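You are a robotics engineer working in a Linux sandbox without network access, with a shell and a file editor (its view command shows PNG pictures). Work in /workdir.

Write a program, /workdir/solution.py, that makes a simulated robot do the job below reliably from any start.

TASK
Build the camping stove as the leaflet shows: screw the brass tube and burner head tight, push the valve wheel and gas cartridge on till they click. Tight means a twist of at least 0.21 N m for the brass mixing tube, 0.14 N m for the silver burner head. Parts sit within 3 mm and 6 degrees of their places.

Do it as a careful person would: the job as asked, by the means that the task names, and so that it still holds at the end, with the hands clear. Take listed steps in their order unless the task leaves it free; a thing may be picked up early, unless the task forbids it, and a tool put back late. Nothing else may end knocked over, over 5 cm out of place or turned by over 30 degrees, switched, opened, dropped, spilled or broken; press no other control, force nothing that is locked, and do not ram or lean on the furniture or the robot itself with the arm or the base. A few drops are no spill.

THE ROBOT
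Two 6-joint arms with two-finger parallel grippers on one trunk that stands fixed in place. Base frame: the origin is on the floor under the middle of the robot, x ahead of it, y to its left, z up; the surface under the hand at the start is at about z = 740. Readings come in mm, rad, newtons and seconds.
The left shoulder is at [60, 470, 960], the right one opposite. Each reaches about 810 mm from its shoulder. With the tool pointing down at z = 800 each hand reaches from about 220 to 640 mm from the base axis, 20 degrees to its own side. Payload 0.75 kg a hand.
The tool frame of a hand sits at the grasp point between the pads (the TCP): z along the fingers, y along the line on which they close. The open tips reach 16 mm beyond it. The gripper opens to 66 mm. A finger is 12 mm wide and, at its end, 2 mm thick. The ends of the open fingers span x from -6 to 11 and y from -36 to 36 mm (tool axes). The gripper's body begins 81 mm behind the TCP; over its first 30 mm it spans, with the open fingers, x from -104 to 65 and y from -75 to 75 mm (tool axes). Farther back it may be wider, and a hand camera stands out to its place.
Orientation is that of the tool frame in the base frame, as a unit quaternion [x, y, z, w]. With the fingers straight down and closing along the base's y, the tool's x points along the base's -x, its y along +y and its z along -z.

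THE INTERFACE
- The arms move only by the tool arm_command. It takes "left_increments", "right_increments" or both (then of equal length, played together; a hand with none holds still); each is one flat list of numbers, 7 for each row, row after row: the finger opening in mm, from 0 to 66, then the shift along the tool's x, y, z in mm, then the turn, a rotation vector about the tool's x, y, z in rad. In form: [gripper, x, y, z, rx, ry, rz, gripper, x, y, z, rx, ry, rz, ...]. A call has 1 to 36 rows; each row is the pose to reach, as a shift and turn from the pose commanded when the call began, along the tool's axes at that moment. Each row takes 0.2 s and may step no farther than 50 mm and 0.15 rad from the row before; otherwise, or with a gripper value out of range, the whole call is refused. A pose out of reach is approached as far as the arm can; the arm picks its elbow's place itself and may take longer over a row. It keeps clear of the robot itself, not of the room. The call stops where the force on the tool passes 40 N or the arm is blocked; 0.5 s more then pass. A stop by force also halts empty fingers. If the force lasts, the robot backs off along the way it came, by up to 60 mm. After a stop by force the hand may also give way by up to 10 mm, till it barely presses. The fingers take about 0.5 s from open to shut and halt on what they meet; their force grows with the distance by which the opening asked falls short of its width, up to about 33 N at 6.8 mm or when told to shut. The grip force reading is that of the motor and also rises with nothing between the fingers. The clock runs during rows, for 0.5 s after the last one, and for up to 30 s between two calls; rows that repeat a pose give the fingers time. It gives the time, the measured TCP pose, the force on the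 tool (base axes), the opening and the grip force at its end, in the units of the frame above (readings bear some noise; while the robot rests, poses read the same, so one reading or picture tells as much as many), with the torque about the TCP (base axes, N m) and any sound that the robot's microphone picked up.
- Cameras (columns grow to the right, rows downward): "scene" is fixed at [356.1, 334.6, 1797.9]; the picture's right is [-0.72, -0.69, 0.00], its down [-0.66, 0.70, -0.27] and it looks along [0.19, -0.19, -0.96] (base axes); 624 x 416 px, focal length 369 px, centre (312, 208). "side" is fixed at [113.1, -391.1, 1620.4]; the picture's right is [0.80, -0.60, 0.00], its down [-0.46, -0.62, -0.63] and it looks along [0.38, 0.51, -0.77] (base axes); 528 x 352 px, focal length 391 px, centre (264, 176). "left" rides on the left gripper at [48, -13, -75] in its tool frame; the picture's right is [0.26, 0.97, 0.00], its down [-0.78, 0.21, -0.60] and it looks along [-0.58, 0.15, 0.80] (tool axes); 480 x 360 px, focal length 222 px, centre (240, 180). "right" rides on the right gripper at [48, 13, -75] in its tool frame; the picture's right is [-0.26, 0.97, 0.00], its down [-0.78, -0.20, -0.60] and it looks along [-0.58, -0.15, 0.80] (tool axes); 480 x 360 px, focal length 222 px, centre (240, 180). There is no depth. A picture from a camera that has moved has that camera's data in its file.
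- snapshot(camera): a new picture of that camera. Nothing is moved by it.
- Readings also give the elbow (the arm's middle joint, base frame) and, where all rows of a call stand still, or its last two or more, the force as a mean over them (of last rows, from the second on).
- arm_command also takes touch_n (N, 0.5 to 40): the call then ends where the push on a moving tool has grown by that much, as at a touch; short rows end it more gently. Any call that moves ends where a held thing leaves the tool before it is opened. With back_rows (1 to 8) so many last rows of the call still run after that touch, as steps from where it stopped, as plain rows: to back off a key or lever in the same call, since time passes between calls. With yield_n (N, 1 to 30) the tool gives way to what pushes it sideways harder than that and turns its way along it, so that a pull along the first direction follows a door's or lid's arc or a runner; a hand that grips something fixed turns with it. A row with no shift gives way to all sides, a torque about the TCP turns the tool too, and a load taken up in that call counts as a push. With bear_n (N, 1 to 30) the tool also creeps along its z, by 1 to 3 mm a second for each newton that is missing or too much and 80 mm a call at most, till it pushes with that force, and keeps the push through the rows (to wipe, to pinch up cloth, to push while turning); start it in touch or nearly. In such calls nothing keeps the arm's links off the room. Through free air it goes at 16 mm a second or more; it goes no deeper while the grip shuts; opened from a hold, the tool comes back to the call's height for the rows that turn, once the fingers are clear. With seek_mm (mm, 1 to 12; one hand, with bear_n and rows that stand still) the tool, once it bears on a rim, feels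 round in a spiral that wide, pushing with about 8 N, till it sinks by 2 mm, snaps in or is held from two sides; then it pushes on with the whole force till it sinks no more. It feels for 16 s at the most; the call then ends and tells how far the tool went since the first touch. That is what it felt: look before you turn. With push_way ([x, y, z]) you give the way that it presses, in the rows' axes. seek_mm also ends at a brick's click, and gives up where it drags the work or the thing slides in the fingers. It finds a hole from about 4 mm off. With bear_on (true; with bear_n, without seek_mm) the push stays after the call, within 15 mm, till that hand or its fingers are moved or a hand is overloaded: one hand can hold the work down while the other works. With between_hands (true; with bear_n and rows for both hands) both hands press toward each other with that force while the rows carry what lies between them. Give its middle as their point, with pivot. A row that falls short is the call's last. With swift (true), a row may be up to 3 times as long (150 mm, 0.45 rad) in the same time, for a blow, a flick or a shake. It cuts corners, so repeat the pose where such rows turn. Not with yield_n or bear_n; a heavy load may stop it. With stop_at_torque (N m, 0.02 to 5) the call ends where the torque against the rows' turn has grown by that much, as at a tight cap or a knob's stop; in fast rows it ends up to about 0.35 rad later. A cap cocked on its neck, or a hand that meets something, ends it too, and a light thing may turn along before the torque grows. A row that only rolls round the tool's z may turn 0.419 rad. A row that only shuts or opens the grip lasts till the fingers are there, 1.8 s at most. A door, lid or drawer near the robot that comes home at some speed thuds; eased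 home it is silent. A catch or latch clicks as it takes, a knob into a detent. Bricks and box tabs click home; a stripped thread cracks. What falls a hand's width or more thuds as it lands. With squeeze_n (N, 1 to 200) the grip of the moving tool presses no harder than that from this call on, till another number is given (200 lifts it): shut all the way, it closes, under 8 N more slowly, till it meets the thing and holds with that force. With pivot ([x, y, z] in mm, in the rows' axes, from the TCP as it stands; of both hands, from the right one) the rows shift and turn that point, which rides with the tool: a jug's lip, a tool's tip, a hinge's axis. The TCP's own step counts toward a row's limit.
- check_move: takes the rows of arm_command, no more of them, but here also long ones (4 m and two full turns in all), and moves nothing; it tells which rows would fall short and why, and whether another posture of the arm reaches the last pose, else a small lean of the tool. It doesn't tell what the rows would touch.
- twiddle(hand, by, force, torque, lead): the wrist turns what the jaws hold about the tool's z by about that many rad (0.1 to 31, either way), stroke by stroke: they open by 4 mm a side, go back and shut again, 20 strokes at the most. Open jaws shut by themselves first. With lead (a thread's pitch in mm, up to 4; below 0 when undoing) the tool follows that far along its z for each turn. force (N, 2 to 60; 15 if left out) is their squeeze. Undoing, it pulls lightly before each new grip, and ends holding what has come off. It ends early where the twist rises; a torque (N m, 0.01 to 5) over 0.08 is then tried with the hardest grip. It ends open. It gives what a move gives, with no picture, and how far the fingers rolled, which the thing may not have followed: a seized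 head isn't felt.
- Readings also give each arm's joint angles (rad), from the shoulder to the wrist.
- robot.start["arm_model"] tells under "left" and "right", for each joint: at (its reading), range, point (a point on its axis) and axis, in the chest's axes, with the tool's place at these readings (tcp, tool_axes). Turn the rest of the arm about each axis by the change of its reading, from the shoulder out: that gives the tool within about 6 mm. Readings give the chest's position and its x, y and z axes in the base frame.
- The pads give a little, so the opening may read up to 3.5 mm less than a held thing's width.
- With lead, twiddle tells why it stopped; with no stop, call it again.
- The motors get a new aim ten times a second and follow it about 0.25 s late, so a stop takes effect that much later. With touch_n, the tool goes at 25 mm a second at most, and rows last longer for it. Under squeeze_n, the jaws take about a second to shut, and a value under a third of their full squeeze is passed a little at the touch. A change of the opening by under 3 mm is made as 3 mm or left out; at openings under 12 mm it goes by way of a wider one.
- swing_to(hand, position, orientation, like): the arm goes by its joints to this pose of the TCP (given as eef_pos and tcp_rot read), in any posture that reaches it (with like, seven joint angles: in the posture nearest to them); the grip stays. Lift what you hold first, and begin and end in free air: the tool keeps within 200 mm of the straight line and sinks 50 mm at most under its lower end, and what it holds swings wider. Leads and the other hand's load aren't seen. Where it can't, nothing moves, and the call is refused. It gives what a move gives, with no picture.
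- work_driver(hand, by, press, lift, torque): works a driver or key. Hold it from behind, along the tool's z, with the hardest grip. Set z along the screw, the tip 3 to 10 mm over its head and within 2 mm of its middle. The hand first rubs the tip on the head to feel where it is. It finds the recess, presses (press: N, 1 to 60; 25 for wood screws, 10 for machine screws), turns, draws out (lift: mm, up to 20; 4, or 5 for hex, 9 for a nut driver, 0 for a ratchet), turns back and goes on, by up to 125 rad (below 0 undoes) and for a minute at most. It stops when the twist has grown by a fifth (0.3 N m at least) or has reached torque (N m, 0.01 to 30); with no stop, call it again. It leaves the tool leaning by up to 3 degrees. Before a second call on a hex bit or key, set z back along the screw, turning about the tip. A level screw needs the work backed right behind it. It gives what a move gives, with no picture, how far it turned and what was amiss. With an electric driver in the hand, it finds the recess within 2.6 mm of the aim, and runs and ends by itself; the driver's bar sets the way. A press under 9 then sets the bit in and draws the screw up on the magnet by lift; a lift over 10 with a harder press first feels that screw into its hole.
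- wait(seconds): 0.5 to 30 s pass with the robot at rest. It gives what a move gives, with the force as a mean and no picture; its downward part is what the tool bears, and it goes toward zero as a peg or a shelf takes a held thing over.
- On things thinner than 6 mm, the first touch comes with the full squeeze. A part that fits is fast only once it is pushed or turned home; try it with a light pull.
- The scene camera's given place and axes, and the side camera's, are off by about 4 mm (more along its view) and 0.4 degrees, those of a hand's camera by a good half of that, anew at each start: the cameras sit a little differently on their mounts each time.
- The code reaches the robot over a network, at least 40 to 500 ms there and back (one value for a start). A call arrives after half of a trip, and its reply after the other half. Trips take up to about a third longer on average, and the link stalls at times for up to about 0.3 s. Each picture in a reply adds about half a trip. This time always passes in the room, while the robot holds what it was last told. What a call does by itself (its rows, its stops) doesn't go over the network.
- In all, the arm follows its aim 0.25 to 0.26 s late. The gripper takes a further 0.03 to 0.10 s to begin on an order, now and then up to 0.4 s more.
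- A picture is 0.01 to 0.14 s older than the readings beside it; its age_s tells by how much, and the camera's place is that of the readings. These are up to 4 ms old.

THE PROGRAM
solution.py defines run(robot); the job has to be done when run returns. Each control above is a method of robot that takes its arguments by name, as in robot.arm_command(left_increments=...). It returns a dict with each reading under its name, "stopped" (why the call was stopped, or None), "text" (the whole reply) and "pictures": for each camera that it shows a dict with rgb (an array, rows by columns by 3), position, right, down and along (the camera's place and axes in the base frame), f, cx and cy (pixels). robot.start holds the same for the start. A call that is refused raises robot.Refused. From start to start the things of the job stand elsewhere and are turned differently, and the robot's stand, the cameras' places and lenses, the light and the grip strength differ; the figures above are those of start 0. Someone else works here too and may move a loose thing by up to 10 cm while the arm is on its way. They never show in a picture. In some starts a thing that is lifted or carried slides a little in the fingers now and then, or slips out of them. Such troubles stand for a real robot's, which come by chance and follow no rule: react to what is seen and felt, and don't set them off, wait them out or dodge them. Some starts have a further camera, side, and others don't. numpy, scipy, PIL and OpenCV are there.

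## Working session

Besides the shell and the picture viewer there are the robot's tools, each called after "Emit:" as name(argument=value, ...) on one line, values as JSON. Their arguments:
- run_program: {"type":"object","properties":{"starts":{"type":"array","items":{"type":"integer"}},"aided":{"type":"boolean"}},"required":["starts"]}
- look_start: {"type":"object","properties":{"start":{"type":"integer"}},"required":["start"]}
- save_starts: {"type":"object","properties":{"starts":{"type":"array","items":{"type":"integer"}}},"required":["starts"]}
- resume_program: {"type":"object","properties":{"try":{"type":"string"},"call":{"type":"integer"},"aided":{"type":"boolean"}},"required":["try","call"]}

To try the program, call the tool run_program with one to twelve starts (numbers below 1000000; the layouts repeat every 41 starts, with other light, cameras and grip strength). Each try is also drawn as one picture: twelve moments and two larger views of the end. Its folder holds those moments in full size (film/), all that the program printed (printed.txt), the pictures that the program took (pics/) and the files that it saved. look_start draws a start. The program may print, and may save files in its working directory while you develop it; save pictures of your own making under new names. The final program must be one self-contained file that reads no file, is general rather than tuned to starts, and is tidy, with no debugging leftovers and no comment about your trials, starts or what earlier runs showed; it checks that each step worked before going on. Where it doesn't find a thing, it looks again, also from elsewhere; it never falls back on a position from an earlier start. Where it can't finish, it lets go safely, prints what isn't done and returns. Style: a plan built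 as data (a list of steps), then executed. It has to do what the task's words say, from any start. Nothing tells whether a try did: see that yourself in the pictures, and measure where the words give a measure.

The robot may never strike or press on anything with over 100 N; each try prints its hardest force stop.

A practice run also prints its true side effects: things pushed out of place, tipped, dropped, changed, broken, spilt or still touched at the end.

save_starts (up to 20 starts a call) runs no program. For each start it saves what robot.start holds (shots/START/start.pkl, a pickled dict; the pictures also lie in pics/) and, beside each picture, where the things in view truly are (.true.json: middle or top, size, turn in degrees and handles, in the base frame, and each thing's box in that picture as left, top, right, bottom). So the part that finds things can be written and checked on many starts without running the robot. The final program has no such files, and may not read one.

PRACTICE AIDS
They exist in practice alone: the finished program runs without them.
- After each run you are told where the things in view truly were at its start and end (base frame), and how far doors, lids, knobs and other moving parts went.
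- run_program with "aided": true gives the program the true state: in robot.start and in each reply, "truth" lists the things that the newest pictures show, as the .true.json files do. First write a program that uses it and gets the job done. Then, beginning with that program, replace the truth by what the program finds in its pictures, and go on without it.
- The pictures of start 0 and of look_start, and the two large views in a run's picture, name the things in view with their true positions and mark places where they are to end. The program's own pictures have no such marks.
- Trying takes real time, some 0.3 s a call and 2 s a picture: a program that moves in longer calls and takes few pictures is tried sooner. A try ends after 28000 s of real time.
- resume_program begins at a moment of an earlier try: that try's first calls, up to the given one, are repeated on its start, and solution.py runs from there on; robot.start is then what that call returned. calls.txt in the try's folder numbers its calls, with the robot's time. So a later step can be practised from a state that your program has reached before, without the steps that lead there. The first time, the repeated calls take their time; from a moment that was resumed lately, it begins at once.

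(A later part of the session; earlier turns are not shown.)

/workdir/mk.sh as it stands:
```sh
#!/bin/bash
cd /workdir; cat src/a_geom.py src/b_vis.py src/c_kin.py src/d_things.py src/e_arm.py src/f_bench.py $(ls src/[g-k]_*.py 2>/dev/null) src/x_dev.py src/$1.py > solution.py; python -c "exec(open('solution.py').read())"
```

```bash
cd /workdir && cat src/e_arm.py src/f_bench.py
```

```text
# ---------------------------------------------------------------- one arm
DOWN = pose(R=np.diag([-1.0, 1.0, -1.0]))


class Trouble(Exception):
    """Something went wrong that calls for another attempt."""


class Stopped(Trouble):
    """A move was cut short."""


class Arm:
    """An arm that learns how its readings err and how far its joints lag behind their commands.

    error holds the joints' offsets (6), their give under the arm's weight (2), the shift of the
    board (3), the camera's seat (6), and what is left in the present posture (6).
    """

    LASTING = np.r_[[0.015, 0.02, 0.02, 0.03, 0.035, 0.03], 0.002, 0.004, 8, 8, 6, 1.3, 1.0, 2.5, [0.003] * 3]
    PASSING = np.r_[[0.35] * 3, [0.002] * 3]
    BANDS = np.array([2.7, 14, 5.5, 2.5, 4.5, 3.5]) * 1e-3  # friction holds a joint within these
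    SCATTER = np.array([1.1, 1.8, 2.3, 2.2, 3.2, 2.0]) * 1e-3  # and this is how evenly it lands
    STIFFNESS = np.array([80, 265, 227, 10, 37, 10.4])  # N m for each rad by which a joint is held back
    SAG = 0.0024  # rad for each N m of the arm's own weight

    def __init__(self, robot, side):
        self.robot, self.side, self.reply = robot, side, robot.start
        self.chain = Chain(robot.start, side)
        self.aim = self.q = self.read()
        self.mount = inv(self.chain.tool(self.q)) @ Picture(robot.start["pictures"][side]).given
        self.parking = self.chain.solve(shift(290, 490 * np.sign(self.chain.shoulder[1]), 1040) @ DOWN)
        self.board = np.eye(4)
        self.opening, self.squeeze = 66.0, 200
        self.held, self.least_gap = None, 0.0
        self.heard, self.haste = "", 1.0
        self.error = np.zeros(23)
        self.cov = np.diag(np.r_[self.LASTING, self.PASSING] ** 2)
        self.lag = np.c_[np.zeros(6), self.BANDS]
        self.lag_cov = np.array([np.diag([0.007, 0.25 * band]) ** 2 for band in self.BANDS])
        self.way = np.zeros(6)

    def reading(self, name):
        return np.array(self.reply[f"{self.side}_{name}"])

    @property
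    def gap(self):
        return float(self.reading("finger_gap"))

    def read(self):
        """The joint angles, refined by the more finely given position."""
        q = self.reading("joint angles")[Chain.USED]
        J, miss = self.chain.jacobian(q)[:3], self.reading("eef_pos") - self.chain.tool(q)[:3, 3]
        return q + J.T @ np.linalg.solve(J @ J.T + 1e4 * np.eye(3), miss)

    # Where the hand truly is, in the board's frame.
    def offsets(self, q, error):
        return error[:6] + np.r_[0, error[6:8] * self.chain.torques(q), 0, 0, 0]

    def tool(self, q=None, error=None):
        q, error = self.q if q is None else q, self.error if error is None else error
        T = self.chain.tool(q + self.offsets(q, error))
        return inv(self.board) @ shift(*error[8:11]) @ T @ nudge(error[17:])

    def seat(self, error=None):
        return self.mount @ nudge((self.error if error is None else error)[11:17])

    def camera(self, error=None):
        return self.tool(error=error) @ self.seat(error)

    def bearing(self, point):
        """The direction in which a point lies from the shoulder."""
        x, y, _ = point - put(inv(self.board), self.chain.shoulder)
        return np.arctan2(y, x)

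    def distance(self, point):
        """How far a point is from the shoulder."""
        return np.linalg.norm(put(self.board, point) - self.chain.shoulder)

    def solve(self, T, near=None):
        """The readings at which the tool has the pose T, or None where the arm can't take it."""
        goal = shift(*-self.error[8:11]) @ self.board @ T @ inv(nudge(self.error[17:]))
        if self.chain.stretch(goal) > 603:
            return None
        q = self.chain.solve(goal, near)
        q = q - self.offsets(q, self.error)
        inside = (q > self.chain.low + 0.04).all() and (q < self.chain.high - 0.04).all()
        return q if inside and abs(q[4]) > 0.12 else None

    def expect(self):
        """How the board, as the camera sees it, shifts with the errors."""
        here = self.camera()
        steps = 1e-5 * np.eye(23)
        return np.array([gap(inv(here), inv(self.camera(self.error + d))) for d in steps]).T / 1e-5

    def learn(self, fit, J):
        gain = self.cov @ J.T @ fit.stiffness
        self.error = self.error + gain @ fit.x
        self.cov = self.cov - gain @ (fit.prior - fit.cov) @ gain.T

    def unsettle(self, distance):
        """Allows for the board having slid and turned by about so many mm."""
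        self.cov[[0, 8, 9], [0, 8, 9]] += (distance * np.array([0.002, 1.2, 1.2])) ** 2

    # Moving.
    def give(self, q, force, point):
        """By how much the joints give way when a point of the tool exerts a force."""
        J, lever = self.chain.jacobian(q), self.chain.tool(q)[:3, :3] @ point
        return (J[:3].T @ force + J[3:].T @ np.cross(lever, force)) / 1000 / self.STIFFNESS

    def holding(self, q):
        """The command that would hold the arm and its load in a posture, if it had no friction."""
        aim = q + self.lag[:, 0] - self.SAG * np.r_[0, self.chain.torques(q), 0, 0, 0]
        if self.held:
            aim += self.give(q, WEIGHTS.get(self.held.shape, 0) * EZ, put(self.held.rest, self.held.shape.ball[0]))
        return aim

    def begin(self):
        """Goes to the parking posture, and has it commanded outright, so that all later steps count from it."""
        self.follow([self.parking])
        T = self.chain.tool(self.parking)
        with suppress(self.robot.Refused):
            self.note(self.robot.swing_to(hand=self.side, position=T[:3, 3].tolist(),
                                          orientation=Rotation.from_matrix(T[:3, :3]).as_quat().tolist(),
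                                          like=np.insert(self.parking, 2, 0).tolist()))
            self.aim, self.lag[:, 0] = self.parking, 0

    def note(self, reply):
        """Takes in new readings."""
        self.reply, before = reply, self.q
        self.q = self.read()
        self.heard += str(reply.get("heard") or "")
        keep = np.r_[np.ones(17), np.full(6, np.exp(-np.abs(self.q - before).sum()))]
        self.error = self.error * keep
        self.cov = self.cov * np.outer(keep, keep) + np.diag((1 - keep ** 2) * np.r_[self.LASTING, self.PASSING] ** 2)

    def send(self, aims, **options):
        """Commands these joint angles, one row each."""
        for first in range(0, len(aims), 30):
            part, origin = aims[first:first + 30], self.chain.tool(self.aim)
            rows = [float(v) for q in part for v in (self.opening, *gap(origin, self.chain.tool(q)))]
            try:
                self.note(self.robot.arm_command(**{f"{self.side}_increments": rows}, **options))
            except self.robot.Refused as refusal:
                raise Trouble(f"a move of the {self.side} hand was refused: {refusal}") from None
            self.aim = part[-1]
            stopped, short = self.reply["stopped"], "out of reach" in self.reply["text"]
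            if stopped or short:
                self.aim = self.q if stopped else self.holding(self.q) + self.way * self.lag[:, 1]
                self.haste = max(0.25, self.haste * (0.6 if "force" in str(stopped) else 1))
                self.way = np.zeros(6)
                self.lag_cov[:, 0, 0] += 0.005 ** 2
            if self.held and (self.gap < self.least_gap or "left the tool" in str(stopped)):
                thing, self.held = self.held, None
                thing.lose()
                raise Trouble(f"the {thing.name} slipped out of the {self.side} hand")
            if stopped or short:
                raise Stopped(f"the {self.side} hand was stopped: {stopped or 'out of reach'}")

    def follow(self, path, pace=1.0, free=True):
        """Goes through these readings. Each joint's command leads by the lag that is expected."""
        path = np.array([self.q, *path])
        poses = [self.chain.tool(q) for q in path]
        steps = np.array([gap(A, B) for A, B in zip(poses, poses[1:])])
        reach = np.abs(np.diff(path, axis=0))
        cost = np.maximum(np.linalg.norm(steps[:, :3], axis=1) / 30, np.linalg.norm(steps[:, 3:], axis=1) / 0.11)
        cost = np.maximum(cost, np.maximum(reach[:, :3].sum(1) / 0.07, reach[:, 3:].sum(1) / 0.13))
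        # In a stretched arm, friction reads as a great force, and more so at speed.
        limit = self.haste * np.clip([(602 - self.chain.stretch(T)) / 55 for T in poses[1:]], 0.25, 1)
        clock = np.r_[0, np.cumsum(cost / np.minimum(pace, limit))]
        ticks = [clock[-1]]
        for step in np.minimum(1, 0.2 * 1.6 ** np.minimum(np.arange(999), 9)):
            if ticks[0] - step <= 0:
                break
            ticks.insert(0, ticks[0] - step)
        aims, last, at, moved = [], self.aim, self.q, np.zeros(6, bool)
        aim = last.clip(*(self.holding(self.q) + side * np.abs(self.lag[:, 1]) for side in (-1, 1)))
        for t in ticks:
            q = np.array([np.interp(t, clock, column) for column in path.T])
            go = np.abs(q - at) > 0.0008
            go |= moved & ((q - at) * self.way > 0)
            self.way = np.where(go, np.sign(q - at), self.way)
            aim = np.where(go, self.holding(q) + self.way * self.lag[:, 1], aim)
            aims += self.between(last, aim)
            last, at, moved = aim, np.where(go, q, at), moved | go
        travel = reach.sum(0)
        self.send(aims + [aim])
        if free:
            miss = aim - self.holding(self.q) - self.way * self.lag[:, 1]
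            for j in np.flatnonzero(moved):
                h, P = np.array([1, self.way[j]]), self.lag_cov[j]
                P += np.diag([0.002 ** 2 * min(travel.sum(), 2) + 0.0004 ** 2, (0.03 * self.BANDS[j]) ** 2])
                gain = P @ h / (h @ P @ h + (self.SCATTER[j] + 0.01 * min(travel[j], 0.1)) ** 2)
                self.lag[j] += gain * miss[j]
                P -= np.outer(gain, h @ P)

    def between(self, a, b):
        """Rows from a to b that are short enough."""
        step = gap(self.chain.tool(a), self.chain.tool(b))
        n = int(max(np.linalg.norm(step[:3]) / 47, np.linalg.norm(step[3:]) / 0.14)) + 1
        return [a + (b - a) * (k + 1) / n for k in range(n)]

    def line(self, T, start=None):
        """The readings along a straight way of the tool to T, and whether the arm gets all the way."""
        q = self.q if start is None else start
        A = self.tool(q)
        step = gap(A, T)
        n = int(max(np.linalg.norm(step[:3]) / 8, np.linalg.norm(step[3:]) / 0.05)) + 1
        path = []
        for k in range(n):
            q = self.solve(A @ nudge(step * (k + 1) / n), q)
            if q is None:
                break
            path.append(q)
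        return path, len(path) == n

    def glide(self, T, partly=False, **options):
        """Moves the tool straight to T, or, if partly will do, as far as it gets."""
        path, whole = self.line(T)
        if not (whole or partly):
            raise Trouble(f"the {self.side} hand can't reach that far")
        if path:
            self.follow(path, **options)

    def haul(self):
        """Lifts a load with the arm stretched, and draws it in.

        Shoulder and elbow take turns, because their frictions together read as a force that stops the arm.
        """
        T, shoulder = self.tool(), np.arange(6) == 1
        inward = rot(EZ * self.bearing(T[:3, 3])) @ EX * (535 - self.chain.stretch(self.chain.tool(self.q)))
        goal = self.solve(pose(inward + 35 * EZ) @ T, self.q)
        if goal is None:
            raise Trouble(f"the {self.side} hand can't draw its load in")
        for q in np.linspace(self.q - 0.035 * shoulder, goal, int(abs(goal - self.q)[2] / 0.07) + 2):
            for moving in (shoulder, ~shoulder):
                self.follow([np.where(moving, q, self.q)], pace=0.4, free=False)
                NOTE("  haul", self.reading("wrist_force"), self.tool()[:3, 3], self.chain.stretch(self.chain.tool(self.q)))
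                self.relax()

    def relax(self):
        """Commands the posture that the arm has come to, so that it no longer presses."""
        aim = self.holding(self.q)
        self.send(list(np.linspace(self.aim, aim, int(np.abs(aim - self.aim).max() / 0.03) + 2)[1:]))
        self.way = np.zeros(6)

    def bear(self, q, force, point):
        """Commands the joints so far beyond the posture q that a point of the tool exerts this force."""
        give = self.give(q, force, point)
        aim = self.holding(q) + give + give.clip(-self.lag[:, 1], self.lag[:, 1])
        rows = max(3, int(np.abs(aim - self.aim).max() / 0.015))
        self.send([*np.linspace(self.aim, aim, rows + 1)[1:], aim, aim])

    def trim(self, goal, lead, slack):
        """The readings that best bring the frame lead (in the tool) to goal, and the present misfit.

        Each joint that moves adds its scatter, so only those are used that are worth it.
        """
        here = self.tool() @ lead
        miss = gap(here, goal) / slack
        J = np.array([gap(here, self.tool(self.q + d) @ lead) / slack for d in 1e-5 * np.eye(6)]).T / 1e-5
        noise = (J ** 2).sum(0) * self.SCATTER ** 2
        best = miss @ miss, np.zeros(6)
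        for used in itertools.product((0, 1), repeat=6):
            A = J * used
            step = np.linalg.solve(A.T @ A + np.eye(6) / 0.05 ** 2, A.T @ miss)
            cost = ((miss - J @ step) ** 2).sum() + 0.6 * noise @ used
            best = min(best, (cost, step), key=lambda pair: pair[0])
        return self.q + best[1], miss @ miss

    def settle(self, goal, lead=np.eye(4), slack=(0.7, 0.7, 0.9), tries=4):
        """Corrects the posture till the frame lead is about within slack (mm, its own axes) of goal."""
        for _ in range(tries):
            q, misfit = self.trim(goal, lead, np.r_[slack, [0.015] * 3])
            if misfit < 2 or np.abs(q - self.q).max() < 0.0008:
                break
            self.follow([q])
        if np.linalg.norm(gap(self.tool() @ lead, goal)[:3]) > 9:
            raise Trouble(f"the {self.side} hand doesn't get to where it should")

    def grip(self, opening, squeeze=200):
        """Opens or shuts the fingers; they press no harder than squeeze (N)."""
        self.opening = float(opening)
        self.send([self.aim] * 4, **({} if squeeze == self.squeeze else {"squeeze_n": squeeze}))
        self.squeeze = squeeze


# ---------------------------------------------------------------- the bench
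def spread(x, y, z, rx, ry, rz):
    """Covariance of a pose from its standard deviations (mm and degrees)."""
    return np.diag([x, y, z, rx * DEG, ry * DEG, rz * DEG]) ** 2


def carried(cov, T):
    """A pose covariance in the axes of a frame that has the pose T in the former one."""
    R, (x, y, z) = T[:3, :3], T[:3, 3]
    A = block_diag(R.T, R.T)
    A[:3, 3:] = -R.T @ np.array([[0, -z, y], [z, 0, -x], [-y, x, 0]])
    return A @ cov @ A.T


FIRM = spread(0.1, 0.1, 0.1, 0.1, 0.1, 0.1)


class Thing:
    """A thing with its pose on what bears it: the board, another thing, or a hand."""

    def __init__(self, name, shape, T, landmark=False, lost=False):
        self.name, self.shape, self.landmark = name, shape, landmark
        self.bearer, self.rest, self.cov, self.lost = None, T, FIRM, lost

    @property
    def holder(self):
        return self.bearer if isinstance(self.bearer, Arm) else None

    @property
    def T(self):
        if self.bearer is None:
            return self.rest
        return (self.holder.tool() if self.holder else self.bearer.T) @ self.rest

    @property
    def spot(self):
        """The point of the board under the thing's middle."""
        return put(self.T, self.shape.ball[0]) * [1, 1, 0]

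    def within(self, other):
        """Whether this is the other thing or is borne by it."""
        return self is other or isinstance(self.bearer, Thing) and self.bearer.within(other)

    def lay(self, bearer, cov, T=None):
        T = self.T if T is None else T
        self.bearer, self.rest, self.cov, self.lost = bearer, np.eye(4), cov, False
        self.rest = inv(self.T) @ T

    def lose(self):
        """Notes that the thing has to be looked for; till then it counts as lying under its last place."""
        T = self.T.copy()
        T[2, 3] -= put(T, self.shape.skin)[:, 2].min()
        self.lay(None, spread(5, 5, 1, 1, 1, 5), T)
        self.lost = True

    def relabel(self, S):
        """Counts the thing as turned by S, which leaves it looking the same."""
        self.rest, self.cov = self.rest @ S, carried(self.cov, S)


class Bench:
    """What is known of the things, and the means to look at them and to keep clear of them."""

    def __init__(self, robot):
        self.robot = robot
        self.arms = self.left, self.right = Arm(robot, "left"), Arm(robot, "right")
        self.things = {}
        self.add("table", TABLE, np.eye(4))
        self.add("leaflet", LEAFLET, np.eye(4))
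        self.add("board", BOARD, np.eye(4), landmark=True)
        self.add("body", BODY, np.eye(4), landmark=True)
        self.add("cartridge", CARTRIDGE, shift(115, -141.9, 32.5) @ turn(EX, np.pi / 2))
        for name, shape in (("dish", DISH), ("tube", TUBE), ("head", HEAD), ("wheel", WHEEL)):
            self.add(name, shape, shift(z=-500), lost=True)
        for k, T in enumerate(PETAL_RACKS):
            self.add(f"petal {k + 1}", PETAL, T @ turn(EX, 2.16 * DEG), landmark=True)
        for k, T in enumerate(ARM_RACKS):
            self.add(f"pot arm {k + 1}", POT_ARM, T @ turn(EX, 2.4 * DEG), landmark=True)

    def add(self, name, *args, **options):
        self.things[name] = Thing(name, *args, **options)

    def other(self, arm):
        return self.left if arm is self.right else self.right

    def shift_board(self, T):
        """Notes where the board lies in the base frame."""
        for arm in self.arms:
            arm.board = pose(T[:3, 3], rot(EZ * rotvec(T)[2]))

    def listen(self):
        for arm in self.arms:
            arm.heard = ""

    def snapped(self):
        """Whether a catch has been heard to take since listen."""
        return any("snap" in arm.heard for arm in self.arms)

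    # Looking.
    def picture(self, camera):
        return Picture(self.robot.snapshot(camera=camera)["pictures"][camera])

    def screens(self, arm, without):
        back = inv(arm.camera())
        screens = [(shape(round(a.gap)), back @ a.tool(), 1.5)
                   for shape, a in ((finger_shape, arm), (hand_shape, self.other(arm)))]
        for thing in self.things.values():
            if thing not in without and thing.shape not in (TABLE, LEAFLET):
                doubt = np.sqrt(np.trace(thing.cov[:3, :3]))
                screens.append((thing.shape, back @ thing.T, -0.15 if doubt < 1 else min(doubt, 4)))
        return screens

    def look(self, arm):
        """Takes a picture with the hand's camera and learns from the landmarks where the hand is."""
        picture = self.picture(arm.side)
        arm.q = arm.chain.solve(picture.given @ inv(arm.mount), arm.q)
        landmarks = [thing for thing in self.things.values() if thing.landmark]
        shape = Shape(2.5)
        for thing in landmarks:
            shape.add(thing.shape, thing.T)
        J = arm.expect()
        blur = carried(spread(0.1, 0.1, 0.2, 0.04, 0.04, 0.04), inv(arm.camera()))
        fit = Fit(picture, shape, inv(arm.camera()), J @ arm.cov @ J.T + blur, self.screens(arm, landmarks))
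        fit.search(1200).refine()
        picture.located = fit.support > 0.5 and fit.count > 40 and fit.surprise < 6
        if picture.located:
            arm.learn(fit, J)
        TRACE("look", arm, fit)
        return picture

    def fit(self, arm, picture, thing, T=None, cov=None):
        """Fits a thing, with all that it bears, to the hand's picture, near where it is expected."""
        T, cov = thing.T if T is None else T, thing.cov if cov is None else cov
        parts = [part for part in self.things.values() if part.within(thing)]
        shape = Shape(thing.shape.step)
        for part in parts:
            shape.add(part.shape, inv(thing.T) @ part.T)
        wide, narrow = (Fit(picture, shape, inv(arm.camera()) @ T, cov, self.screens(arm, parts)) for _ in range(2))
        # Print and clutter may lead the coarse search astray.
        return max(wide.search().refine(), narrow.search(blurs=[1.5]).refine(), key=lambda fit: fit.merit)

    def measure(self, arm, picture, thing, doubt=0, least=0.55):
        """Corrects a thing's pose from the hand's picture; tells whether it was there."""
        fit = self.fit(arm, picture, thing, cov=thing.cov + doubt)
        TRACE(thing.name, arm, fit)
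        if fit.support < least or fit.count < 15:
            return False
        thing.rest, thing.cov = thing.rest @ nudge(fit.x), fit.cov
        return True

    # Keeping clear.
    def clearance(self, arm, q, opening=None, load=None, ignore=(), limit=30.0):
        """The least distance from the arm, and from a load (shape, pose in the tool), to other things."""
        T = arm.tool(q)
        bodies = [(hand_shape(round(arm.opening if opening is None else opening)), T)]
        if load:
            bodies.append((load[0], T @ load[1]))
        others = [(thing.shape, thing.T) for thing in self.things.values()
                  if thing not in ignore and thing.bearer is not arm]
        other = self.other(arm)
        if other not in ignore:
            others.append((hand_shape(round(other.gap), 25), other.tool()))
        frames = [inv(arm.board) @ F for F in arm.chain.frames(q)]
        links = np.linspace(frames[2][:3, 3], frames[4][:3, 3], 16)
        for shape, S in others:
            for body, B in bodies:
                limit = apart(body, B, shape, S, limit)
            limit = min(limit, shape.distance(put(inv(S), links), limit + 32) - 32)
        return limit

    def clear(self, arm, a, b, margin):
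        """Whether the straight way between two postures keeps the margin, or gains it from its ends."""
        load = arm.held and (arm.held.shape, arm.held.rest)
        length = np.abs(b - a) @ [650, 650, 500, 250, 250, 110]
        ends = [self.clearance(arm, q, load=load, limit=margin) for q in (a, b)]
        done = 0.0
        while done < length:
            wanted = min(margin, *(end - 2 + 0.06 * max(0, far - 60) for end, far in zip(ends, (done, length - done))))
            room = self.clearance(arm, a + (b - a) * done / length, load=load, limit=margin + 60)
            if room < wanted:
                return False
            done += max(12, 1.5 * (room - wanted))
        return True

    def detours(self, arm, q):
        """Postures by way of which a hand may leave or reach the posture q; the nearest first."""
        T = arm.tool(q)
        ways = [-T[:3, 2], EZ] + ([(T @ arm.held.rest)[:3, 2]] if arm.held else [])
        near = [arm.solve(pose(way * far) @ T, q) for far in (30, 55, 100) for way in ways]
        near += [q + [0, -k * share, k * (share - 1), 0, k, 0] for k in (0.12, 0.3, 0.5) for share in (1, 1.6)]
        return sorted((p for p in near if p is not None), key=lambda p: np.abs(p - q).sum())

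    def route(self, arm, goal, margin=20):
        """A way through free air to a posture: straight, or with a detour at either end."""
        rng, ends = np.random.default_rng(2), []
        for q in (arm.q, goal):
            near = self.detours(arm, q)
            near += [near[rng.integers(len(near))] + rng.normal(0, [0.1, 0.15, 0.2, 0.2, 0.3, 0.2]) for _ in range(25)]
            ends.append([tuple(q)] + [tuple(p) for p in near if arm.chain.easy(p)])

        @lru_cache(None)
        def clear(a, b):
            return a == b or self.clear(arm, np.array(a), np.array(b), margin)

        for i, j in sorted(np.ndindex(*map(len, ends)), key=sum)[:300]:
            up, down = ends[0][i], ends[1][j]
            if clear(ends[0][0], up) and clear(down, ends[1][0]) and clear(up, down):
                NOTE("route", i, j) if i + j > 8 else None
                return np.array(list(dict.fromkeys([ends[0][0], up, down, ends[1][0]])))
        raise Trouble(f"there is no free way for the {arm.side} hand")

    def travel(self, arm, goal):
        stops = self.route(arm, goal)
        arm.follow([q for a, b in zip(stops, stops[1:]) for q in np.linspace(a, b, 9)[1:]])

    def park(self, arm):
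        """Takes a hand up and out to its own side, where it hides nothing from the fixed cameras."""
        if np.abs(arm.parking - arm.q).max() > 0.1:
            self.travel(arm, arm.parking)

    def viewpoint(self, arm, point, heading, tilt, distance, row=100):
        """The posture in which the camera sees a point from that far, or None."""
        R = rot(EZ * heading) @ rot(EY * -tilt) @ np.diag([-1.0, 1.0, -1.0])
        offset = put(arm.seat(), unit([0, (row - 180) / 222, 1]) * distance)
        q = arm.solve(pose(np.asarray(point) - R @ offset, R))
        load = arm.held and (arm.held.shape, arm.held.rest)
        return q if q is not None and self.clearance(arm, q, load=load) > 15 else None

    def visit(self, arm, point, heading, tilt, distance):
        """Goes to see a point about from there (heading is off the shoulder's bearing); tells whether it can."""
        views = (self.viewpoint(arm, point, arm.bearing(point) + heading * share, tilt + more, distance + farther)
                 for farther in (0, 60) for share in (1, 0.7, 0.4) for more in np.arange(0, 1.1, 0.2))
        q = next((q for q in views if q is not None), None)
        if q is not None:
            self.travel(arm, q)
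        return q is not None
```

```bash
cd /workdir && mkdir -p old/src10 && cp src/*.py old/src10/ && ./mk.sh e14
```

```text
(no output)
```

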